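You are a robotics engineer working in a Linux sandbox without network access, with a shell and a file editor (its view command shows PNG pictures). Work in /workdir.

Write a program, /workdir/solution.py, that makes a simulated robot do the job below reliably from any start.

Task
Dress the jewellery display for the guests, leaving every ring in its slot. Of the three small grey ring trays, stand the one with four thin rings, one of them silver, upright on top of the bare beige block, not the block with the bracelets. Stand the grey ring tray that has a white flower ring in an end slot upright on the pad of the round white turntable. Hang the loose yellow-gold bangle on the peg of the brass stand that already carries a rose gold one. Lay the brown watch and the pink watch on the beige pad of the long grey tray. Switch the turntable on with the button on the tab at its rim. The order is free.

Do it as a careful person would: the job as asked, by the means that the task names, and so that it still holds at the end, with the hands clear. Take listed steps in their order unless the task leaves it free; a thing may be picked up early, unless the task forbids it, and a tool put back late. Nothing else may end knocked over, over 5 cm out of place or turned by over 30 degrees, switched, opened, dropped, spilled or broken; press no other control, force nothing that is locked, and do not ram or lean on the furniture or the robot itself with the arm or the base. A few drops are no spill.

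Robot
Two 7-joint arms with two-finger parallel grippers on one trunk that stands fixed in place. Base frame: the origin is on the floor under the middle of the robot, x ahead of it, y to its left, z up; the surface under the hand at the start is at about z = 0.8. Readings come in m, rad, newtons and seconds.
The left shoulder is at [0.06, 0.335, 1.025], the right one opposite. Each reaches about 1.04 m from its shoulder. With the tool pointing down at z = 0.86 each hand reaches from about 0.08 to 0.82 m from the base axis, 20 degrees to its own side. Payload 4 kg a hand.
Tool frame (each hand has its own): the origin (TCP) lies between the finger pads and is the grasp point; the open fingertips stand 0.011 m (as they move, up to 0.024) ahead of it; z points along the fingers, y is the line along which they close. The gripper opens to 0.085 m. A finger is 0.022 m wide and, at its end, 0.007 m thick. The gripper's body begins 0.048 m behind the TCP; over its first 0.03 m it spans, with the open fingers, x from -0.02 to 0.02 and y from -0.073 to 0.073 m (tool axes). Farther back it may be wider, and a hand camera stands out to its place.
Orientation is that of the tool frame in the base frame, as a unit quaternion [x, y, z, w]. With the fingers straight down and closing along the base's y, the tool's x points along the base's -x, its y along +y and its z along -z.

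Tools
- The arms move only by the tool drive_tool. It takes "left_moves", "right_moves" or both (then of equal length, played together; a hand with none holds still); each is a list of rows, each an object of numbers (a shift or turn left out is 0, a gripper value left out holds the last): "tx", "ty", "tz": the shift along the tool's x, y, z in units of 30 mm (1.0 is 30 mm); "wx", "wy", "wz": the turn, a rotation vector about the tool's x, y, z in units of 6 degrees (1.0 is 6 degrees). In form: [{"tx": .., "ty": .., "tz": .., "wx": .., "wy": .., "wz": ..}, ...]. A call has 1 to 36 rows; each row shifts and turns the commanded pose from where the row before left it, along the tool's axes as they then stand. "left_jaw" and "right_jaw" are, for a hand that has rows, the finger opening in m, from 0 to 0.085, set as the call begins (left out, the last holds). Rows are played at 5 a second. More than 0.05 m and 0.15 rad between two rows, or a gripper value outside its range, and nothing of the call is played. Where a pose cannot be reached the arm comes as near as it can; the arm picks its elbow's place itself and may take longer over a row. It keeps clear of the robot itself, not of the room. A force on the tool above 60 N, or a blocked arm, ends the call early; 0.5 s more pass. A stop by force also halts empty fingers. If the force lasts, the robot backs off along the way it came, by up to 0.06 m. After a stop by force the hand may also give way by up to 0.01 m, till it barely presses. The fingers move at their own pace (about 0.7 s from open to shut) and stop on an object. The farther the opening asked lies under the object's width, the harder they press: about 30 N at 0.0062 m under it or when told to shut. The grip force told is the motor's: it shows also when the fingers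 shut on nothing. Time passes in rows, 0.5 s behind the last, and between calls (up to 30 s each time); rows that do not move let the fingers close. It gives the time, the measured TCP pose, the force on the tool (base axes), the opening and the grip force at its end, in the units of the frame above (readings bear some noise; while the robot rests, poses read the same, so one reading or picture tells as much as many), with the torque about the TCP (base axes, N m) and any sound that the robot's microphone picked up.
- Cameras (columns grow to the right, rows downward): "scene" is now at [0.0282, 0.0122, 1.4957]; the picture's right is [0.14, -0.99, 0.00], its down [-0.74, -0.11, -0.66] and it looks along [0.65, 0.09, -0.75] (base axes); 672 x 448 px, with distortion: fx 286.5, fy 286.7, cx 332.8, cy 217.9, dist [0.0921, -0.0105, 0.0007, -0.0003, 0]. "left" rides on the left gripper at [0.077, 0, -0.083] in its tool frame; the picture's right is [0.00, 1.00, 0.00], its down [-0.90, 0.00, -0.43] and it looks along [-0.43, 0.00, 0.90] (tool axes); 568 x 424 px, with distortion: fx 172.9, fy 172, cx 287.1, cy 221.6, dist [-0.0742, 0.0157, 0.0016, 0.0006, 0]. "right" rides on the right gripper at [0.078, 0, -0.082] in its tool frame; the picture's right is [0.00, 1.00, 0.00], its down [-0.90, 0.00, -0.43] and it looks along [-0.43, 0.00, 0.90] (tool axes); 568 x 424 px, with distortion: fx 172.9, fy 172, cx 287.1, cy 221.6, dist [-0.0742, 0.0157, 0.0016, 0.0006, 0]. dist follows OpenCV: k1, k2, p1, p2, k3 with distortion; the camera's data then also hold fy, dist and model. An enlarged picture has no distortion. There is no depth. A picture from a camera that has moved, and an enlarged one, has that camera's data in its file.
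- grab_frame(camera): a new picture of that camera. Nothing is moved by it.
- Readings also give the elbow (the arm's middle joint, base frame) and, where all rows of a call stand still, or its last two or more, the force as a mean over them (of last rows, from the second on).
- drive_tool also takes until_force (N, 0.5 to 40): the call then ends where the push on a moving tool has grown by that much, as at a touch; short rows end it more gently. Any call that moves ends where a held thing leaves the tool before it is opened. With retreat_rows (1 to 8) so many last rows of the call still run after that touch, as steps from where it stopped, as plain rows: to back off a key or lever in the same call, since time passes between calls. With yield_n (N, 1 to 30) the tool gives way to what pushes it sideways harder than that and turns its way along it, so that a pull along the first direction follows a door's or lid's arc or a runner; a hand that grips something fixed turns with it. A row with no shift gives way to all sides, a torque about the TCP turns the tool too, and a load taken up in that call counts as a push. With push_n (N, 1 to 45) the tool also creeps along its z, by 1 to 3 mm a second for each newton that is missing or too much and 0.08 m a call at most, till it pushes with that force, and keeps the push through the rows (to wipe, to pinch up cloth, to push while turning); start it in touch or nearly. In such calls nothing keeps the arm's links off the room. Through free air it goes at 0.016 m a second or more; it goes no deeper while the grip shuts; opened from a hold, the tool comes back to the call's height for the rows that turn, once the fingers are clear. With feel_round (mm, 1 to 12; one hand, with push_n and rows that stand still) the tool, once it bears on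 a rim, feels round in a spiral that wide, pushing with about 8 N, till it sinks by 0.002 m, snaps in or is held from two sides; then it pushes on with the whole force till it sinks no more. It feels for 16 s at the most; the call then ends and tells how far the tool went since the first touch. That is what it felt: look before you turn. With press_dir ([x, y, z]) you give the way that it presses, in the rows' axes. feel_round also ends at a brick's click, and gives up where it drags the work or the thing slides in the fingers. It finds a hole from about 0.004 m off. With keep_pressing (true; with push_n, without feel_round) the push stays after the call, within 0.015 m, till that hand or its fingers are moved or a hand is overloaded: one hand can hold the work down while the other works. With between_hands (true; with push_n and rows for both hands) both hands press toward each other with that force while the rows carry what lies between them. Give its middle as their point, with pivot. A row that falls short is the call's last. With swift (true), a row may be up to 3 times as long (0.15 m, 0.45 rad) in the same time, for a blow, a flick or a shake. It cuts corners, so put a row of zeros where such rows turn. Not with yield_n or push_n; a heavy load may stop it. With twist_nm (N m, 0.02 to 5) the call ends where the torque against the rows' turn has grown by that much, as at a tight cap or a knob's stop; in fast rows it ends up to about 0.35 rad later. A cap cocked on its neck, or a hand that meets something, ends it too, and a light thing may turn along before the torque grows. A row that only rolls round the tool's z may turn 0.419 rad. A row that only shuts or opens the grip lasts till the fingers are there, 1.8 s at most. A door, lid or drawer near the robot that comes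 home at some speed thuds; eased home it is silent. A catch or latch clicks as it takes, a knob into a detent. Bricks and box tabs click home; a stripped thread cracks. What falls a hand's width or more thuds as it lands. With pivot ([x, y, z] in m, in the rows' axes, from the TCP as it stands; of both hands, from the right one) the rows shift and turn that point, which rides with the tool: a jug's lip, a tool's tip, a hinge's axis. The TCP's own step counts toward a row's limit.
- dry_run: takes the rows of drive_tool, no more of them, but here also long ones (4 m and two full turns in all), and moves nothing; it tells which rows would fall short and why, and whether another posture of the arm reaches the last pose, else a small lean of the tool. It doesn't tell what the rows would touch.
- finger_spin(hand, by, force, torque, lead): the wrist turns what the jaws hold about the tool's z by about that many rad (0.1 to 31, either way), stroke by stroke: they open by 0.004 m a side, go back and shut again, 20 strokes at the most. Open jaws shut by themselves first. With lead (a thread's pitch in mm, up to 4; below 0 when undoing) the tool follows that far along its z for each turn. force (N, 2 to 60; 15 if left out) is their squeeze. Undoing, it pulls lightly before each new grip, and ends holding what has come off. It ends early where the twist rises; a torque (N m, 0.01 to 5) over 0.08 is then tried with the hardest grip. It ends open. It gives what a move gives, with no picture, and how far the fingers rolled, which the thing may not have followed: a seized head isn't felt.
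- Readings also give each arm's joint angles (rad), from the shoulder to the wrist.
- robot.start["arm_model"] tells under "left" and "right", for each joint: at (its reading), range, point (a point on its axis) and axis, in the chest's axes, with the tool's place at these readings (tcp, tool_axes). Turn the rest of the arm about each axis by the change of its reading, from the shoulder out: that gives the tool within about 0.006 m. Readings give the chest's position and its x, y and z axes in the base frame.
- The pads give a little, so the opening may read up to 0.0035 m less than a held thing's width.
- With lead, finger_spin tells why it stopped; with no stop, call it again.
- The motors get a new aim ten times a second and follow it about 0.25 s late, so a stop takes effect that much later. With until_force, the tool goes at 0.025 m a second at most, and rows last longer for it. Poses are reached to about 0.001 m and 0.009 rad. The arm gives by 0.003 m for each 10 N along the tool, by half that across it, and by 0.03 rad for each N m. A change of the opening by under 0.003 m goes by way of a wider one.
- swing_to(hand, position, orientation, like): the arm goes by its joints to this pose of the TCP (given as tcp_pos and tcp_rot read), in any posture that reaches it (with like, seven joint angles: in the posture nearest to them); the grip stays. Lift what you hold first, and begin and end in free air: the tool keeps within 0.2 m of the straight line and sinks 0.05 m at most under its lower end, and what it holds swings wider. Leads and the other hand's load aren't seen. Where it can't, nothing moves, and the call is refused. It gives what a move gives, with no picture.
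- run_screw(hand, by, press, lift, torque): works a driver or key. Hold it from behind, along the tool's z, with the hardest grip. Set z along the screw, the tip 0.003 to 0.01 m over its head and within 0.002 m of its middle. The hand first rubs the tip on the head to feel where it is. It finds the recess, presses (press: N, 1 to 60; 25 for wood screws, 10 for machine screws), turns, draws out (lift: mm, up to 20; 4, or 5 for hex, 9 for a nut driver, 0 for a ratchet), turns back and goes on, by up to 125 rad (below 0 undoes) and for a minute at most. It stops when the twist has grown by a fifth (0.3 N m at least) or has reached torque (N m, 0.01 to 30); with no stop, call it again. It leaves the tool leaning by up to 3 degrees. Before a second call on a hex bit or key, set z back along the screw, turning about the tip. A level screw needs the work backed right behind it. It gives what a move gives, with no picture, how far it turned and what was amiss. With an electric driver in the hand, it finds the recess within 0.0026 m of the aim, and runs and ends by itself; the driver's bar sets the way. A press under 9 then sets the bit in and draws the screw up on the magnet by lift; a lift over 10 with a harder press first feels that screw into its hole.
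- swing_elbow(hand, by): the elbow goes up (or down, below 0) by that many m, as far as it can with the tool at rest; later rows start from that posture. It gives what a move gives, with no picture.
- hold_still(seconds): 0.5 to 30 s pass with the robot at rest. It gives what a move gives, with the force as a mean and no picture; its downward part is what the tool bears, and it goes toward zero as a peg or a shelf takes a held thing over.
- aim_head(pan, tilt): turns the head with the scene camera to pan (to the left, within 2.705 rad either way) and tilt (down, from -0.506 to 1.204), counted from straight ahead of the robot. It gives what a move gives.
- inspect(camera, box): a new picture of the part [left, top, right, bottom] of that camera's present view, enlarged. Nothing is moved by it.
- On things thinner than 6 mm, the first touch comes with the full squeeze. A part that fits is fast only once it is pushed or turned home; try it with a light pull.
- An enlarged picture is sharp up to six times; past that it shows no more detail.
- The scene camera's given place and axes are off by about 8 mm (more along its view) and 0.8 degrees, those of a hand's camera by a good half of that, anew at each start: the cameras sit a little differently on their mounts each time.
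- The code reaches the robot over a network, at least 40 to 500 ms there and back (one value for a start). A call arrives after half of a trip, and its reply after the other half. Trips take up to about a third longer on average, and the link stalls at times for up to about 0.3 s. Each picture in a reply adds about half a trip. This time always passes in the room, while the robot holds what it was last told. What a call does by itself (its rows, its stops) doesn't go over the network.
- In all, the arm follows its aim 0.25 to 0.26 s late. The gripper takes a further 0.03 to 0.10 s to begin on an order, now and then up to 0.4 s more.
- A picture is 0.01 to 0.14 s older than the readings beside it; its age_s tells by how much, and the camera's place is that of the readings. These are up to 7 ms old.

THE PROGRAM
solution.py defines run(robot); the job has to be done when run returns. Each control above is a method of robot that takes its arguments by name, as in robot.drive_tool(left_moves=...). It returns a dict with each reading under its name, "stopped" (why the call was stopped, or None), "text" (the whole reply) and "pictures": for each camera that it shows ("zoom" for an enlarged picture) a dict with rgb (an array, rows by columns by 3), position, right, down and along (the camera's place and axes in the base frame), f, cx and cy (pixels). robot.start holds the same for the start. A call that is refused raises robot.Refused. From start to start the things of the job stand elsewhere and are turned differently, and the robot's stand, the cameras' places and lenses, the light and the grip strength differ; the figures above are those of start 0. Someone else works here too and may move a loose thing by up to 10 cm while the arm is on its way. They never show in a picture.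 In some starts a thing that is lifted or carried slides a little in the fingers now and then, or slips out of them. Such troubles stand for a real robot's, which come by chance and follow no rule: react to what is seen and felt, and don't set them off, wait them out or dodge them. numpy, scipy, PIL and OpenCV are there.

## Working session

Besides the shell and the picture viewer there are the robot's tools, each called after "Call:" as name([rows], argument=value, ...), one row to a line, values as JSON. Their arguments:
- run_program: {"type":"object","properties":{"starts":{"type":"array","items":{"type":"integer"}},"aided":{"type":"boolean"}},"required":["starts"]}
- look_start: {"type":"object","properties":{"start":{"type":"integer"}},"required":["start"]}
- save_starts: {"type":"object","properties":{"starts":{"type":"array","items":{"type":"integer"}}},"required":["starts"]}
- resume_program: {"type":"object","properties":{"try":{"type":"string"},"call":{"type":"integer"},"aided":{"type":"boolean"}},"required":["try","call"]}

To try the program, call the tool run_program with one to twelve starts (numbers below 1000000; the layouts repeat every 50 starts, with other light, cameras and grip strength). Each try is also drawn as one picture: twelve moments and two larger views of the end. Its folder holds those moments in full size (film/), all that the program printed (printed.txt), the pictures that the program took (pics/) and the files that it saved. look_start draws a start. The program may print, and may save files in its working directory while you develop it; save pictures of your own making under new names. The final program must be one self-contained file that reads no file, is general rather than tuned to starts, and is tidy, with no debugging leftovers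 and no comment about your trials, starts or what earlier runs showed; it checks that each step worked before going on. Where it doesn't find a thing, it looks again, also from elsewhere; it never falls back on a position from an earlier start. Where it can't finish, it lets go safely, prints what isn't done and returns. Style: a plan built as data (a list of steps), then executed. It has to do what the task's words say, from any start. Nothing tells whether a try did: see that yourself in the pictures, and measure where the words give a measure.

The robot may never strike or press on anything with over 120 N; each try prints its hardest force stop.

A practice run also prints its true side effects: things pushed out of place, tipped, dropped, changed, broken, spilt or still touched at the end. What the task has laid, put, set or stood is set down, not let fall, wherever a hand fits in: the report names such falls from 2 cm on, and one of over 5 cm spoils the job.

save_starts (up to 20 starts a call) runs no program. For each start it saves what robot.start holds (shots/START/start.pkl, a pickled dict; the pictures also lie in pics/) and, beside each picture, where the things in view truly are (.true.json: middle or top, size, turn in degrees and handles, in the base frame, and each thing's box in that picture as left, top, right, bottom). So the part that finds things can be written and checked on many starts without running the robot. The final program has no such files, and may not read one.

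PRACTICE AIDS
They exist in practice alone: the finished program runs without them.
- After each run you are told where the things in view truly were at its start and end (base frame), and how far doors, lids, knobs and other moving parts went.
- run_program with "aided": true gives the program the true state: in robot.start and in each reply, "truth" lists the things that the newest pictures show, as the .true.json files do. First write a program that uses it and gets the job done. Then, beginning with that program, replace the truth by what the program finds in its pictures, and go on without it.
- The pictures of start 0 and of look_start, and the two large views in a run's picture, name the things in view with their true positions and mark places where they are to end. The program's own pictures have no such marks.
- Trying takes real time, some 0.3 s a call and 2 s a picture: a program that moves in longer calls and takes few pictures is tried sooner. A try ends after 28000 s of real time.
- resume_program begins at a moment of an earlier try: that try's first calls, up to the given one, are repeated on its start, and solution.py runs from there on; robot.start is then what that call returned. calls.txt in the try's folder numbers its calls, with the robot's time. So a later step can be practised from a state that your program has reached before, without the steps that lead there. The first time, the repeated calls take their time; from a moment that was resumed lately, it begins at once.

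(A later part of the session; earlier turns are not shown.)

```bash
cd /workdir/runs && cat 008_start0/trace.txt | cut -c1-170; for s in 1 6 8; do echo "=== $s"; grep -vE "seek .* ok \[[^B]*$" 008_start$s/trace.txt | cut -c1-170; done
```

```text
  56.6 stock missing []
  56.6 stock missing []
  56.6 == step survey table True call 32 real 195
  56.6 seek thin ring tray scene pic 15 ok [ 0.3 -1.6 -0. ] -0
  56.6 seek flower ring tray scene pic 16 ok [-108.1  -98.7   -0. ] -58 BIG
  56.6 seek third ring tray scene pic 17 ok 
  56.6 rings thin ring tray [0.02 0.78]
  56.6 rings flower ring tray [ 0.01 -0.61]
  56.6 rings third ring tray [ 0.99 -0.37]
  99.7 seek thin ring tray left pic 21 ok [ 0.8 -0.4 -0. ] -0
  99.7 rings thin ring tray [0.18 0.79]
 119.2 seek flower ring tray right pic 23 ok [-108.5  -97.6   -0. ] -58 BIG
 119.2 rings flower ring tray [ 0.08 -0.65]
 139.2 seek third ring tray left pic 25 ok [110.  100.3  -0. ] 58 BIG
 139.2 rings third ring tray [ 1.17 -0.37]
 139.2 named [1, 2, 2]
 139.2 == step tell apart grey ring trays True call 56 real 330
 149.1 seek long tray scene pic 27 ok [-1.3 -0.3 -0.5] -0
 149.1 seek brown watch scene pic 28 ok [-0.4 -1.7  0.5] -1
 149.1 choose brown watch left g56 w20 lean 30/30
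 156.9 seek brown watch left pic 29 ok [ 0.6 -0.5  0.5] -1
 161.4 seek brown watch left pic 30 ok [ 0.4 -0.6  0.5] -1
 167.5 seek brown watch left pic 31 ok [ 1.  -0.9  0.5] -0
 171.8 picked 0.0396 call 73
 171.8 choose brown watch left g56 w20 lean 30/30
 182.8 seek long tray left pic 32 ok [ 1.2 -0.1 -0.5] 0
 182.8 choose brown watch left g56 w20 lean 30/30
 188.8 stop call 81 left 2.0 [0.8348, 0.2787, 0.8605] [-0.2, 0.6, 0.9] 0.0392 stopped in row 8 (left hand): the force on the tool changed by as much as was as
 192.8 let go call 83
 194.7 seek brown watch left pic 33 ok [-0.9  1.4  1.7] -0
 194.7 == step lay brown watch True call 85 real 450
 203.8 seek long tray scene pic 34 ok [-1.4 -0.5 -0.5] -0
 203.8 seek pink watch scene pic 35 ok [ 0.2 -0.   0.5] 0
 203.8 choose pink watch left g12 w428 lean 10/11
 214.6 seek pink watch left pic 36 ok [-0.3 -0.8  0.5] 0
 218.4 seek pink watch left pic 37 ok [-0.9  0.1  0.5] 0
 225.0 seek pink watch left pic 38 ok [-0.7 -0.8  0.5] 0
 228.8 picked 0.0399 call 102
 228.8 choose pink watch left g12 w428 lean 10/11
 241.0 stop call 105 left None [0.6672, 0.4111, 0.8424] [-0.2, -1.2, -0.7] 0.0302 stopped in row 14 (left hand): the held thing left the tool; the commanded pose 
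 244.8 let go call 107
 244.8 >>> Trouble with 'lay the pink watch': the pink watch has slipped out of the fingers.
 253.1 TRUTH moved pink watch [0.255 0.23  0.805] [0.661 0.411 0.805]
 253.1 seek long tray scene pic 39 ok [-1.5 -0.4 -0.5] -0
 253.1 seek pink watch scene pic 40 ok [-2.  -2.6  0.5] -0
 253.1 choose pink watch left g2 w428 lean 0/4
 264.6 seek pink watch left pic 41 ok [ 0.1 -0.2  0.5] 0
 268.6 seek pink watch left pic 42 ok [0.5 0.  0.5] -0
 275.0 seek pink watch left pic 43 ok [ 0.9 -0.3  0.5] -0
 279.2 picked 0.0402 call 125
 279.2 choose pink watch left g2 w428 lean 0/4
 284.3 seek long tray left pic 44 ok [ 1.1 -1.5 -0.5] 0
 284.3 choose pink watch left g2 w456 lean 0/8
 295.2 let go call 136
 298.6 seek pink watch left pic 45 ok [0.4 2.9 6.2] 0 BIG
 298.6 >>> Trouble with 'lay the pink watch': the pink watch is not seen on the long tray.
 305.9 seek long tray scene pic 46 ok [-1.5 -0.6  0.5] -0
 305.9 seek pink watch scene pic 47 ok [-2.5 -1.9  0.5] -0
 305.9 == step lay pink watch True call 144 real 679
 305.9 seek brass stand scene pic 48 ok [0.2 0.7 0.5] -2
 305.9 seek gold bangle scene pic 49 ok [0.7 0.  0.5] -0
 305.9 choose gold bangle right g2 w0 lean 40/50
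 318.4 seek gold bangle right pic 50 ok [0.2 1.3 0.5] -1
 322.5 seek gold bangle right pic 51 ok [0.7 0.8 0.5] 1
 329.6 seek gold bangle right pic 52 ok [0.5 0.7 0.5] 2
 333.5 picked 0.054 call 160
 333.5 choose gold bangle right g2 w0 lean 40/50
 341.4 seek brass stand right pic 53 ok [-0.3  0.3  0.5] -1
 341.4 choose gold bangle right g2 w0 lean 40/50
 355.8 stop call 169 right 2.0 [0.4109, -0.2313, 0.9315] [0.2, -0.3, 0.2] 0.0536 stopped in row 20 (right hand): the force on the tool changed by as much as was 
 359.6 let go call 171
 361.3 seek gold bangle right pic 54 ok [-0.6  1.7  0.8] 41
 361.3 == step hang gold bangle True call 173 real 757
 368.1 seek bare block scene pic 55 ok [0.3 0.3 0.5] 0
 368.1 seek thin ring tray scene pic 56 ok [ 0.3 -1.6 -0. ] -0
 368.1 choose thin ring tray left g2 w0 lean 0/0
 375.7 seek thin ring tray left pic 57 ok [-0.9 -0.1 -0. ] -0
 379.5 seek thin ring tray left pic 58 ok [-0.7 -0.5 -0. ] 0
 386.8 seek thin ring tray left pic 59 ok [-1.  -0.3 -0. ] -0
 391.0 picked 0.0446 call 191
 391.0 choose thin ring tray left g2 w0 lean 0/0
 393.8 seek bare block left pic 60 ok [-0.3  0.3  0.5] 1
 393.8 choose thin ring tray left g2 w0 lean 0/0
 405.5 let go call 202
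 408.6 seek thin ring tray left pic 61 ok [-0.6 -0.3  0.1] 1
 408.6 == step stand thin ring tray True call 206 real 861
 416.5 seek turntable scene pic 62 ok [0.1 0.6 0.5] 0
 416.5 seek flower ring tray scene pic 63 ok [ 0.5  0.8 -0. ] 0
 416.5 choose flower ring tray left g2 w0 lean 0/0
 427.6 seek flower ring tray left pic 64 ok [ 0.4 -1.1 -0. ] -0
 431.3 seek flower ring tray left pic 65 ok [ 0.5 -1.1 -0. ] -0
 437.8 seek flower ring tray left pic 66 ok [ 0.4 -1.4 -0. ] -0
 441.8 picked 0.0442 call 223
 441.8 choose flower ring tray left g2 w0 lean 0/0
 450.5 seek turntable left pic 67 ok [-0.9 -1.2  0.5] -0
 450.5 choose flower ring tray left g2 w0 lean 0/0
 455.7 stop call 230 left 3.0 [0.3671, -0.1223, 0.8703] [0.9, -0.3, 0.7] 0.0441 stopped in row 3 (left hand): the force on the tool changed by as much as was as
 456.9 choose flower ring tray left g2 w0 lean 0/0
 459.4 seek turntable left pic 68 ok [-0.8 -1.4 -0.5] -0
 459.4 choose flower ring tray left g2 w0 lean 0/0
 464.6 stop call 238 left 3.0 [0.3671, -0.1219, 0.8701] [-0.7, 0.6, 0.1] 0.0441 stopped in row 3 (left hand): the force on the tool changed by as much as was as
 465.8 choose flower ring tray left g2 w0 lean 0/0
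 468.2 seek turntable left pic 69 ok [-1.1 -1.6 -0.5] -1
 468.2 choose flower ring tray left g2 w0 lean 0/0
 473.4 stop call 246 left 3.0 [0.3669, -0.1217, 0.87] [0.0, -0.1, 1.3] 0.0441 stopped in row 3 (left hand): the force on the tool changed by as much as was as
 474.6 >>> Trouble with 'stand the flower ring tray': the flower ring tray touches something before it gets to the turntable.
 482.4 stop call 250 left 3.0 [0.6545, 0.0724, 0.836] [-0.8, 0.0, 1.1] 0.0441 stopped in row 6 (left hand): the force on the tool changed by as much as was as
 486.4 let go call 252
 495.6 seek turntable scene pic 70 ok [ 0.2  0.6 -0.5] -2
 495.6 seek flower ring tray scene pic 71 ok [ 1.1  0.8 -0. ] 0
 495.6 choose flower ring tray right g8 w0 lean 10/10
 507.9 seek flower ring tray right pic 72 ok [ 1.3  0.2 -0. ] 0
 511.8 seek flower ring tray right pic 73 ok [ 1.8  0.6 -0. ] -0
 518.0 seek flower ring tray right pic 74 ok [ 1.8  0.7 -0. ] -0
 521.6 picked 0.0439 call 270
 521.6 choose flower ring tray right g8 w0 lean 10/10
 529.9 seek turntable right pic 75 ok [ 0.6 -0.2 -0.5] -0
 529.9 choose flower ring tray right g8 w0 lean 10/10
 537.0 stop call 278 right 2.0 [0.3677, -0.1238, 0.866] [0.9, -0.4, 1.6] 0.0439 stopped in row 7 (right hand): the force on the tool changed by as much as was a
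 541.0 let go call 280
 544.2 seek flower ring tray right pic 76 ok [0.8 2.3 4.1] -0
 544.2 == step stand flower ring tray True call 284 real 1179
 551.3 seek long tray scene pic 77 ok [-1.4 -0.4 -0.5] -0
 551.3 seek brown watch scene pic 78 ok [-5.6 -2.7  1.7] -0 BIG
 551.3 == step lay brown watch True call 288 real 1192
 551.3 seek long tray scene pic 79 ok [-1.7 -0.4 -0.5] -0
 551.3 seek pink watch scene pic 80 ok [-2.8 -1.2 -0.5] 0
 551.3 == step lay pink watch True call 290 real 1199
 551.3 seek brass stand scene pic 81 ok [0.5 0.6 0.5] -1
 551.3 seek gold bangle scene pic 82 ok [ 0.8  1.8 -1.1] 36
 551.3 == step hang gold bangle True call 292 real 1205
 551.3 seek bare block scene pic 83 ok [0.2 0.5 0.5] 1
 551.3 seek thin ring tray scene pic 84 ok [ 0.8 -0.   0.1] 0
 551.3 == step stand thin ring tray True call 294 real 1210
 551.3 seek turntable scene pic 85 ok [0.2 0.7 0.5] 0
 551.3 seek flower ring tray scene pic 86 ok [-1.2  2.6  4.1] 0
 551.3 == step stand flower ring tray True call 296 real 1217
 551.3 seek turntable scene pic 87 ok [0.3 0.5 0.5] 0
 567.0 seek turntable right pic 88 ok [0.3 0.8 0.5] -1
 570.6 spin 1.58
 580.0 stop call 308 right 5.0 [0.2842, -0.1095, 0.8401] [0.2, 0.1, 1.4] 0.0 stopped in row 12 (right hand): the force on the tool changed by as much as was 
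 589.2 spin 52.82
 589.2 == step switch on turntable True call 317 real 1271
 596.7 == step clear hands True call 319 real 1287
=== 1
  59.2 stock missing []
  59.2 stock missing []
  59.2 == step survey table True call 32 real 205
  59.2 seek flower ring tray scene pic 16 ok [-189.3    4.5   -0. ] 23 BIG
  59.2 seek third ring tray scene pic 17 ok 
  59.2 rings thin ring tray [0.12 0.38]
  59.2 rings flower ring tray [ 0.05 -0.87]
  59.2 rings third ring tray [ 1.29 -0.65]
 102.4 rings thin ring tray [0.32 1.47]
 115.6 seek flower ring tray right pic 23 ok [-191.2    3.7   -0. ] 23 BIG
 115.6 rings flower ring tray [ 0.17 -0.99]
 119.9 seek third ring tray right pic 25 ok [191.3  -6.7  -0. ] -23 BIG
 119.9 rings third ring tray [ 1.36 -0.46]
 119.9 named [1, 2, 1]
 119.9 == step tell apart grey ring trays True call 52 real 308
 127.4 choose brown watch left g62 w0 lean 40/40
 153.3 picked 0.0396 call 70
 153.3 choose brown watch left g62 w0 lean 40/40
 162.9 choose brown watch left g62 w0 lean 40/40
 175.1 let go call 81
 179.0 == step lay brown watch True call 85 real 437
 188.3 choose pink watch left g2 w428 lean 0/4
 221.2 picked 0.04 call 104
 221.2 choose pink watch left g2 w428 lean 0/4
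 234.6 choose pink watch left g2 w428 lean 0/4
 245.6 let go call 115
 249.3 == step lay pink watch True call 119 real 583
 257.2 seek gold bangle scene pic 42 MISS [ 1.7 -1.6  0.5] 1
 264.3 choose gold bangle right g2 w0 lean 40/50
 295.5 picked 0.0541 call 140
 295.5 choose gold bangle right g2 w0 lean 40/50
 312.2 choose gold bangle right g2 w0 lean 40/50
 327.6 stop call 150 right 2.0 [0.6452, -0.3849, 0.9333] [0.6, 0.3, 0.7] 0.0541 stopped in row 20 (right hand): the force on the tool changed by as much as was 
 331.6 let go call 152
 334.8 == step hang gold bangle True call 156 real 729
 342.0 choose thin ring tray left g2 w0 lean 0/0
 363.1 picked 0.0444 call 173
 363.1 choose thin ring tray left g2 w0 lean 0/0
 370.2 choose thin ring tray left g2 w0 lean 0/0
 375.6 stop call 180 left 3.0 [0.3519, -0.048, 0.8873] [-0.5, 0.0, 0.1] 0.0444 stopped in row 3 (left hand): the force on the tool changed by as much as was as
 376.8 choose thin ring tray left g2 w0 lean 0/0
 379.3 choose thin ring tray left g2 w0 lean 0/0
 384.6 stop call 188 left 3.0 [0.3527, -0.0461, 0.8877] [-0.8, -0.2, 0.4] 0.0444 stopped in row 3 (left hand): the force on the tool changed by as much as was as
 386.1 choose thin ring tray left g2 w0 lean 0/0
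 388.6 choose thin ring tray left g2 w0 lean 0/0
 395.1 stop call 197 left 2.0 [0.3519, -0.0475, 0.8874] [-0.2, -0.4, 0.5] 0.0444 stopped in row 2 (left hand): the force on the tool changed by as much as was as
 399.2 let go call 199
 402.5 == step stand thin ring tray True call 203 real 893
 409.9 choose flower ring tray right g8 w0 lean 10/10
 436.1 picked 0.0447 call 221
 436.1 choose flower ring tray right g8 w0 lean 10/10
 447.2 choose flower ring tray right g8 w0 lean 10/10
 458.9 let go call 231
 462.3 == step stand flower ring tray True call 235 real 1026
 470.2 == step lay brown watch True call 239 real 1041
 470.2 == step lay pink watch True call 241 real 1046
 470.2 == step hang gold bangle True call 243 real 1053
 470.2 == step stand thin ring tray True call 245 real 1058
 470.2 == step stand flower ring tray True call 247 real 1065
 490.3 spin 1.76
 500.8 stop call 259 right 5.0 [0.2025, -0.2482, 0.8424] [-1.3, 0.0, 1.7] 0.0 stopped in row 15 (right hand): the force on the tool changed by as much as was 
 510.9 spin 88.92
 510.9 == step switch on turntable True call 268 real 1124
 516.9 == step clear hands True call 270 real 1136
=== 6
  59.8 stock missing []
  59.8 stock missing []
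  59.8 == step survey table True call 32 real 205
  59.8 rings thin ring tray [ 0.06 -0.17]
  59.8 rings flower ring tray [ 0.96 -0.29]
  59.8 rings third ring tray [ 0.08 -0.51]
 105.1 rings thin ring tray [0.11 0.18]
 109.2 rings flower ring tray [ 0.97 -0.46]
 117.2 rings third ring tray [ 0.27 -0.57]
 117.2 named [1, 1, 1]
 117.2 == step tell apart grey ring trays True call 50 real 299
 128.9 choose brown watch left g52 w28 lean 30/32
 154.3 picked 0.0395 call 69
 154.3 choose brown watch left g52 w28 lean 30/32
 162.0 choose brown watch left g52 w28 lean 30/32
 173.7 let go call 79
 177.5 == step lay brown watch True call 83 real 436
 185.8 choose pink watch left g56 w400 lean 30/30
 212.0 picked 0.0395 call 101
 212.0 choose pink watch left g56 w400 lean 30/30
 217.9 stop call 103 left None [0.3535, 0.3627, 0.8431] [-0.6, 0.9, 0.1] 0.0314 stopped in row 11 (left hand): the held thing left the tool; the commanded pose 
 222.2 let go call 105
 222.2 >>> Trouble with 'lay the pink watch': the pink watch has slipped out of the fingers.
 228.2 TRUTH moved pink watch [0.244 0.37  0.805] [0.301 0.359 0.805]
 228.2 choose pink watch left g12 w428 lean 10/11
 253.2 picked 0.0396 call 123
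 253.2 choose pink watch left g12 w428 lean 10/11
 258.4 stop call 125 left None [0.4056, 0.424, 0.8425] [-0.2, 0.6, -0.9] 0.0314 stopped in row 7 (left hand): the held thing left the tool; the commanded pose i
 262.6 let go call 127
 262.6 >>> Trouble with 'lay the pink watch': the pink watch has slipped out of the fingers.
 269.1 TRUTH moved pink watch [0.301 0.359 0.805] [0.382 0.411 0.805]
 269.1 choose pink watch left g2 w428 lean 0/4
 295.5 picked 0.0396 call 146
 295.5 choose pink watch left g2 w428 lean 0/4
 304.3 choose pink watch left g2 w428 lean 0/4
 315.6 let go call 156
 317.6 == step lay pink watch True call 158 real 690
 325.9 choose gold bangle right g2 w15 lean 40/40
 352.6 picked 0.0543 call 175
 352.6 choose gold bangle right g2 w15 lean 40/40
 359.3 choose gold bangle right g2 w15 lean 40/40
 374.1 stop call 184 right 2.0 [0.4933, -0.2202, 0.9371] [-0.6, 0.3, 0.9] 0.0535 stopped in row 20 (right hand): the force on the tool changed by as much as was 
 378.1 let go call 186
 381.8 == step hang gold bangle True call 190 real 789
 388.3 choose thin ring tray right g28 w0 lean 30/30
 417.6 picked 0.0439 call 208
 417.6 choose thin ring tray right g28 w0 lean 30/30
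 427.4 choose thin ring tray right g28 w0 lean 30/30
 434.7 stop call 216 right 2.0 [0.2786, 0.166, 0.8845] [0.4, -0.7, 0.1] 0.0439 stopped in row 7 (right hand): the force on the tool changed by as much as was a
 438.9 let go call 218
 442.3 == step stand thin ring tray True call 222 real 939
 454.2 choose flower ring tray left g2 w0 lean 0/0
 481.4 picked 0.0441 call 240
 481.4 choose flower ring tray left g2 w0 lean 0/0
 489.0 choose flower ring tray left g2 w0 lean 0/0
 497.3 stop call 248 left 2.0 [0.3601, -0.0799, 0.8625] [-0.2, 0.0, 0.4] 0.0441 stopped in row 7 (left hand): the force on the tool changed by as much as was as
 501.9 let go call 250
 505.5 == step stand flower ring tray True call 254 real 1064
 516.4 seek brown watch scene pic 73 ok [-7.  -3.1  2.8] -1 BIG
 516.4 == step lay brown watch True call 259 real 1079
 516.4 == step lay pink watch True call 261 real 1084
 516.4 == step hang gold bangle True call 263 real 1091
 516.4 == step stand thin ring tray True call 265 real 1097
 516.4 == step stand flower ring tray True call 267 real 1104
 539.1 spin 2.43
 539.1 == step switch on turntable True call 274 real 1124
 546.5 == step clear hands True call 276 real 1131
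=== 8
  57.0 stock missing []
  57.0 stock missing []
  57.0 == step survey table True call 32 real 204
  57.0 seek thin ring tray scene pic 15 ok [-242.4 -113.8   -0. ] -63 BIG
  57.0 seek flower ring tray scene pic 16 ok [242.5 114.2  -0. ] 62 BIG
  57.0 rings thin ring tray [ 1.22 -0.47]
  57.0 rings flower ring tray [ 0.07 -0.16]
  57.0 rings third ring tray [ 0.08 -0.67]
 101.9 seek thin ring tray right pic 21 ok [-242.5 -112.8   -0. ] -62 BIG
 101.9 rings thin ring tray [ 1.2  -0.43]
 121.6 seek flower ring tray left pic 23 ok [242.2 115.6  -0. ] 62 BIG
 121.6 rings flower ring tray [0.21 0.19]
 136.8 rings third ring tray [ 0.02 -0.91]
 136.8 named [1, 2, 1]
 136.8 == step tell apart grey ring trays True call 56 real 333
 143.7 choose brown watch left g46 w0 lean 20/20
 167.7 picked 0.0392 call 73
 167.7 choose brown watch left g46 w0 lean 20/20
 180.9 seek long tray left pic 32 ok [ 2.5 -6.3 -0.5] -0 BIG
 180.9 choose brown watch left g46 w0 lean 20/20
 186.8 stop call 82 left 2.0 [0.8221, 0.2453, 0.8611] [-0.5, -0.6, 0.3] 0.0392 stopped in row 7 (left hand): the force on the tool changed by as much as was as
 190.8 let go call 84
 192.7 == step lay brown watch True call 86 real 453
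 202.3 choose pink watch left g2 w400 lean 0/0
 223.6 TRUTH moved pink watch [0.326 0.351 0.805] [0.358 0.282 0.805]
 227.2 choose pink watch left g2 w400 lean 0/0
 249.9 picked 0.04 call 118
 249.9 choose pink watch left g2 w400 lean 0/0
 258.4 choose pink watch left g2 w400 lean 0/0
 269.8 let go call 129
 273.3 == step lay pink watch True call 133 real 619
 281.0 choose gold bangle right g2 w0 lean 40/50
 305.7 picked 0.0539 call 150
 305.7 choose gold bangle right g2 w0 lean 40/50
 323.3 choose gold bangle right g2 w0 lean 40/50
 342.7 let go call 163
 344.4 == step hang gold bangle True call 165 real 727
 350.2 choose thin ring tray left g128 w0 lean 5/5
 375.0 picked 0.0449 call 183
 375.0 choose thin ring tray left g128 w0 lean 5/5
 385.2 choose thin ring tray left g128 w0 lean 5/5
 397.2 let go call 194
 400.3 == step stand thin ring tray True call 198 real 861
 408.8 choose flower ring tray right g2 w0 lean 0/0
 433.6 picked 0.0443 call 216
 433.6 choose flower ring tray right g2 w0 lean 0/0
 438.7 choose flower ring tray right g2 w0 lean 0/0
 446.1 stop call 224 right 2.0 [0.3605, -0.1807, 0.8614] [0.8, 0.2, 0.0] 0.0443 stopped in row 7 (right hand): the force on the tool changed by as much as was a
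 450.1 let go call 226
 453.1 == step stand flower ring tray True call 230 real 969
 460.0 == step lay brown watch True call 234 real 979
 460.0 == step lay pink watch True call 236 real 985
 460.0 == step hang gold bangle True call 238 real 991
 460.0 == step stand thin ring tray True call 240 real 996
 460.0 == step stand flower ring tray True call 242 real 1002
 478.8 spin 1.66
 488.6 stop call 254 right 5.0 [0.2775, -0.1797, 0.84] [0.7, -0.1, 1.7] 0.0 stopped in row 13 (right hand): the force on the tool changed by as much as was 
 494.9 TRUTH moved shell ring tray [ 0.361 -0.182  0.845] [ 0.36  -0.178  0.845]
 497.8 spin 51.77
 497.8 == step switch on turntable True call 263 real 1061
 504.4 == step clear hands True call 265 real 1072
```

View /workdir/runs/008_start8/film.png

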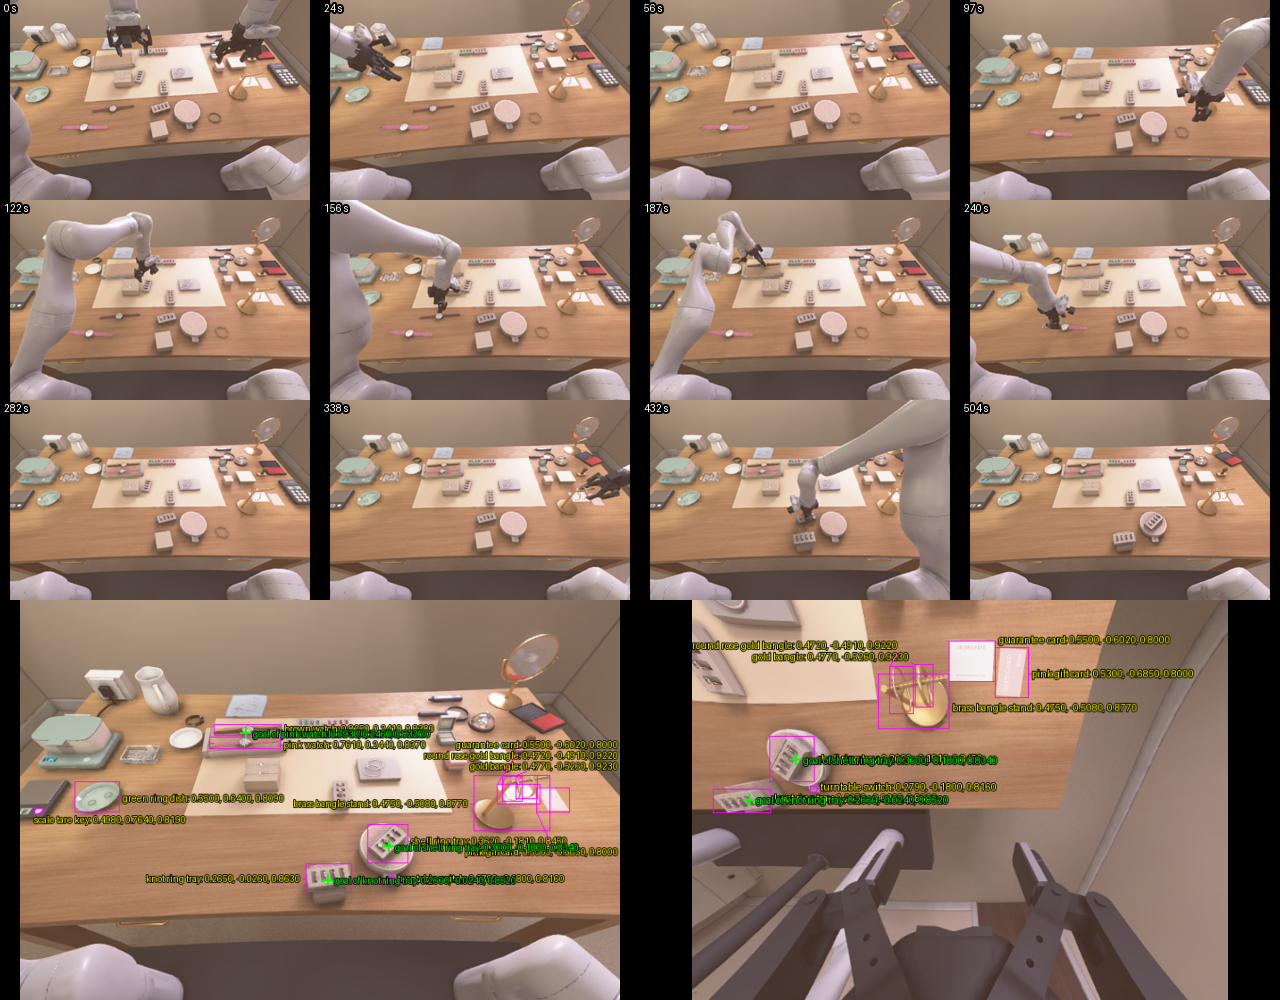

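```bash
cd /workdir && ls && wc -l src/* && cat dev/build.sh && cat src/a_head.py src/b_geom.py src/c_things.py
```

```text
__pycache__
dev
old
pics
runs
shots
solution.py
src
start0
view
   43 src/a_head.py
  150 src/b_geom.py
   77 src/c_things.py
  110 src/d_arm.py
  311 src/e_plan.py
  131 src/f_view.py
  191 src/g_edges.py
  235 src/h_eyes.py
  307 src/k_job.py
 1555 total
#!/bin/bash
# usage: build.sh [log]   (no arg: the clean program)
cd /workdir
case "$1" in
 log) cat src/[a-z]_*.py dev/truth.py dev/log.py $2 > solution.py;;
 *) cat src/[a-z]_*.py > solution.py;;
esac
python3 -m py_compile solution.py && wc -l solution.py
"""Dresses the jewellery display: two ring trays, a bangle, two watches and the turntable's switch.

Poses are 4 x 4 matrices in the base frame. A thing's own frame lies in the middle of its
footprint, with z up and x along its long side (toward the tab or the peg's tip, if it has one).
"""
import contextlib
import functools
import itertools
import math
from collections import namedtuple

import cv2
import numpy as np
from scipy import fft, ndimage, optimize, sparse
from scipy.sparse.csgraph import dijkstra
from scipy.spatial.transform import Rotation

Step = namedtuple("Step", "action thing target", defaults=[None])

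PREPARATIONS = [
    Step("survey", "table"),
    Step("tell apart", "grey ring trays"),
]
PLACINGS = [
    Step("lay", "brown watch", "long tray"),
    Step("lay", "pink watch", "long tray"),
    Step("hang", "gold bangle", "brass stand"),
    Step("stand", "thin ring tray", "bare block"),
    Step("stand", "flower ring tray", "turntable"),
]
# A placing that is seen to be done is skipped, so their second round only mends what is amiss.
PLAN = [*PREPARATIONS, *PLACINGS, *PLACINGS, Step("switch on", "turntable"), Step("clear", "hands")]

ATTEMPTS = 7
TABLE = 0.8005
SIDE = {"left": 1, "right": -1}
OPEN = 0.085


class Trouble(Exception):
    """Something did not go as it should."""


# ---------------------------------------------------------------------------------- geometry

def shifted(x=0.0, y=0.0, z=0.0):
    pose = np.eye(4)
    pose[:3, 3] = x, y, z
    return pose


def turned(axis, degrees):
    pose = np.eye(4)
    i, j = {"x": (1, 2), "y": (2, 0), "z": (0, 1)}[axis]
    pose[i, i] = pose[j, j] = math.cos(math.radians(degrees))
    pose[j, i] = math.sin(math.radians(degrees))
    pose[i, j] = -pose[j, i]
    return pose


def posed(position, rotation):
    """A pose, or one for each of several positions and rotations."""
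    pose = np.tile(np.eye(4), (*np.shape(position)[:-1], 1, 1))
    pose[..., :3, :3], pose[..., :3, 3] = rotation.as_matrix(), position
    return pose


def inverse(pose):
    return np.linalg.inv(pose)


def carried(poses, points):
    """Where points of a frame lie when it has this pose (or each of these poses)."""
    return points @ np.swapaxes(poses[..., :3, :3], -1, -2) + poses[..., None, :3, 3]


def unit(vectors):
    return vectors / (np.linalg.norm(vectors, axis=-1, keepdims=True) + 1e-12)


def apart(a, b):
    return float(np.linalg.norm(a[:3, 3] - b[:3, 3]))


def heading(pose):
    return math.degrees(math.atan2(pose[1, 0], pose[0, 0]))


def wrapped(degrees, period=360):
    return (degrees + period / 2) % period - period / 2


def disc(radius):
    return np.hypot(*np.mgrid[-radius:radius + 1, -radius:radius + 1]) < radius + 0.5


DOWN = turned("y", 180)


def tilt_and_yaw(tool):
    """A tool's orientation as a yaw about the vertical, followed by a tilt (a rotation vector)."""
    tilt = unit(np.cross([0, 0, -1], tool[:3, 2])) * math.acos(np.clip(-tool[2, 2], -1, 1))
    return tilt, math.radians(heading(posed((0, 0, 0), Rotation.from_rotvec(-tilt)) @ tool @ DOWN))


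def line(start, goal, step=0.04, turn=0.13):
    """Tool poses on the straight way from start (left out) to goal."""
    (tilt0, yaw0), (tilt1, yaw1) = tilt_and_yaw(start), tilt_and_yaw(goal)
    spin = wrapped(yaw1 - yaw0, 2 * math.pi)
    count = math.ceil(max(apart(start, goal) / step, (abs(spin) + np.linalg.norm(tilt1 - tilt0)) / turn, 1))
    share = np.arange(1, count + 1)[:, None] / count
    return posed(start[:3, 3] + share * (goal[:3, 3] - start[:3, 3]),
                 Rotation.from_rotvec(tilt0 + share * (tilt1 - tilt0))
                 * Rotation.from_rotvec((yaw0 + share * spin) * [0, 0, 1])) @ DOWN


def through(poses, step=0.015, turn=0.13):
    return np.concatenate([poses[:1], *(line(a, b, step, turn) for a, b in zip(poses, poses[1:]))])


def paced(path, step, turn=0.12):
    """The fewest of a fine path's poses (its first left out) that lie at most this far apart."""
    pieces = inverse(path[:-1]) @ path[1:]
    efforts = np.maximum(np.linalg.norm(pieces[:, :3, 3], axis=1) / step,
                         Rotation.from_matrix(pieces[:, :3, :3]).magnitude() / turn)
    kept, total = [], 0.0
    for pose, effort in zip(path, efforts):
        if total + effort > 1:
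            kept.append(pose)
            total = 0.0
        total += effort
    return np.array([*kept, path[-1]])


class Solid(namedtuple("Solid", "length width top bottom x y rounding", defaults=(0, 0, 0, 0))):
    """An upright box with rounded corners, in the frame of the thing that it is part of."""

    def distance(self, points):
        side = np.abs(points[..., :2] - (self.x, self.y)) - (self.length / 2, self.width / 2) + self.rounding
        side = np.linalg.norm(np.maximum(side, 0), axis=-1) + np.minimum(side.max(-1), 0) - self.rounding
        rise = np.maximum(points[..., 2] - self.top, self.bottom - points[..., 2])
        return np.hypot(np.maximum(side, 0), np.maximum(rise, 0)) + np.minimum(np.maximum(side, rise), 0)

    def hides(self, eye, points, margin):
        """Which of the points it hides from the eye, when it is grown by the margin."""
        middle = np.array([self.x, self.y, (self.top + self.bottom) / 2])
        half = np.array([self.length, self.width, self.top - self.bottom]) / 2 + margin
        rays = points - eye + 1e-12
        a, b = (middle - half - eye) / rays, (middle + half - eye) / rays
        enter, leave = np.minimum(a, b).max(1), np.maximum(a, b).min(1)
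        return (enter < leave) & (enter > 0) & (enter < 1)

    def skin(self, spacing):
        """Points on the surface."""
        spans = ((self.x - self.length / 2, self.length), (self.y - self.width / 2, self.width),
                 (self.bottom, self.top - self.bottom))
        axes = [np.linspace(low, low + size, math.ceil(size / spacing) + 1) for low, size in spans]
        points = np.stack(np.meshgrid(*axes), -1).reshape(-1, 3)
        if self.rounding:
            core = np.array([self.length, self.width]) / 2 - self.rounding
            nearest = np.clip(points[:, :2], (self.x, self.y) - core, (self.x, self.y) + core)
            outward = points[:, :2] - nearest
            points[:, :2] = nearest + unit(outward) * np.minimum(np.linalg.norm(outward, axis=1), self.rounding)[:, None]
        return points[self.distance(points) > -1e-4]


def cylinder(diameter, top, bottom=0.0, x=0.0):
    return Solid(diameter, diameter, top, bottom, x, 0.0, diameter / 2)


def fingertip(gap):
    """How far the fingertips stand ahead of the TCP; they swing forward as they close."""
    return math.sqrt(0.0567 ** 2 - (gap / 2 - 0.0055) ** 2) - 0.0322


def gripper_solids(gap):
    """The fingers and the palm, in the tool frame."""
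    tip = fingertip(gap)
    layers = [(0.022, 0.008, 0.0, 0.018), (0.024, 0.015, 0.018, 0.030),
              (0.027, 0.022, 0.030, 0.042), (0.039, 0.032, 0.042, 0.060)]
    return [Solid(width, thick, tip - near, tip - far, 0, side * (gap + thick) / 2)
            for width, thick, near, far in layers for side in (1, -1)] + [Solid(0.04, 0.122 + 0.28 * gap, -0.048, -0.095)]


@functools.lru_cache(64)
def hand_skin(gap):
    """Points on the gripper, its body, its camera and the wrist, in the tool frame."""
    return np.concatenate([solid.skin(0.01) for solid in gripper_solids(gap)]
                          + [Solid(0.076, 0.09, -0.078, -0.14, 0, 0, 0.03).skin(0.015),
                             Solid(0.06, 0.095, -0.075, -0.145, 0.065).skin(0.015),
                             cylinder(0.1, -0.14, -0.36).skin(0.03)])


# ------------------------------------------------------------------------ the things' shapes

PEG_HEIGHT, PEG_TIP, PEG_RADIUS, POST, ROSE_BANGLE = 0.148, 0.06, 0.004, -0.03, -0.012
BANGLE_RADII, BANGLE_HEIGHT, BANGLE_BAND = (0.0325, 0.0275), 0.006, 0.003
BUTTON = (0.0806, 0.0, 0.017)
TOP = {"bare block": 0.052, "turntable": 0.034, "long tray": 0.031}

SOLIDS = {
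    "ring tray": [Solid(0.098, 0.045, 0.021), Solid(0.078, 0.022, 0.032, 0.021)],
    "watch": [cylinder(0.04, 0.0105), Solid(0.235, 0.02, 0.006)],
    "gold bangle": [Solid(0.065, 0.055, BANGLE_HEIGHT, rounding=0.027)],
    "bare block": [Solid(0.075, 0.075, TOP["bare block"])],
    "bracelet block": [Solid(0.1, 0.097, 0.055)],
    "plinth": [Solid(0.13, 0.092, 0.021)],
    "long tray": [Solid(0.28, 0.122, TOP["long tray"]),
                  Solid(0.018, 0.122, 0.034, x=0.131), Solid(0.018, 0.122, 0.034, x=-0.131)],
    "turntable": [cylinder(0.136, TOP["turntable"]), Solid(0.03, 0.03, BUTTON[2], x=0.077)],
    "brass stand": [cylinder(0.1, 0.008), cylinder(0.01, 0.155, x=POST),
                    Solid(PEG_TIP - POST, 2 * PEG_RADIUS, PEG_HEIGHT + PEG_RADIUS, PEG_HEIGHT - PEG_RADIUS,
                          (PEG_TIP + POST) / 2),
                    Solid(0.006, 0.036, 0.155, 0.089, ROSE_BANGLE), Solid(0.006, 0.063, 0.144, 0.1, ROSE_BANGLE)],
}


def kind_of(name):
    return next(kind for kind in SOLIDS if kind in name)


def oval(radii, z, count=48):
    angles = np.arange(count) * 2 * math.pi / count
    return np.stack([radii[0] * np.cos(angles), radii[1] * np.sin(angles), np.full(count, z)], 1)


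@functools.lru_cache(None)
def skin_of(name):
    if name == "gold bangle":
        inside = np.subtract(BANGLE_RADII, BANGLE_BAND)
        return np.concatenate([oval(radii, z) for radii in (BANGLE_RADII, inside) for z in (0, BANGLE_HEIGHT)])
    return np.concatenate([solid.skin(0.012) for solid in SOLIDS[kind_of(name)]])


def displacement(name, before, after):
    """How far the part of a thing that moves most lies apart in two poses."""
    return np.linalg.norm(carried(before, skin_of(name)) - carried(after, skin_of(name)), axis=1).max()


def hanging(stand, along):
    """The pose of the gold bangle when it hangs this far along the peg."""
    return stand @ shifted(along, 0, PEG_HEIGHT - 0.024) @ turned("y", 90) @ shifted(z=-BANGLE_HEIGHT / 2)


def is_placed(step, places):
    """Whether the step's thing is where the step is to leave it."""
    pose = inverse(places[step.target]) @ places[step.thing]
    x, y, z = pose[:3, 3]
    if step.action == "hang":
        return POST < x < PEG_TIP and abs(y) < 0.015 and abs(z - PEG_HEIGHT + 0.024) < 0.015
    if step.action == "lay":
        within = (np.abs(carried(pose, skin_of(step.thing))[:, :2]) < (0.13, 0.064)).all()
    else:
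        within = math.hypot(x, y) < 0.014
    return within and abs(z - TOP[step.target]) < 0.005


def clearance(points, places, without=()):
    """The least distance from these points to the things, whose poses are given by name."""
    points = points.reshape(-1, 3)
    points = points[points[:, 2] < TABLE + 0.21]
    least = 0.05
    for name, place in places.items():
        near = points[np.abs(points[:, :2] - place[:2, 3]).max(1) < 0.2]
        if name not in without and len(near):
            near = carried(inverse(place), near)
            least = min(least, *(solid.distance(near).min() for solid in SOLIDS[kind_of(name)]))
    return least
```

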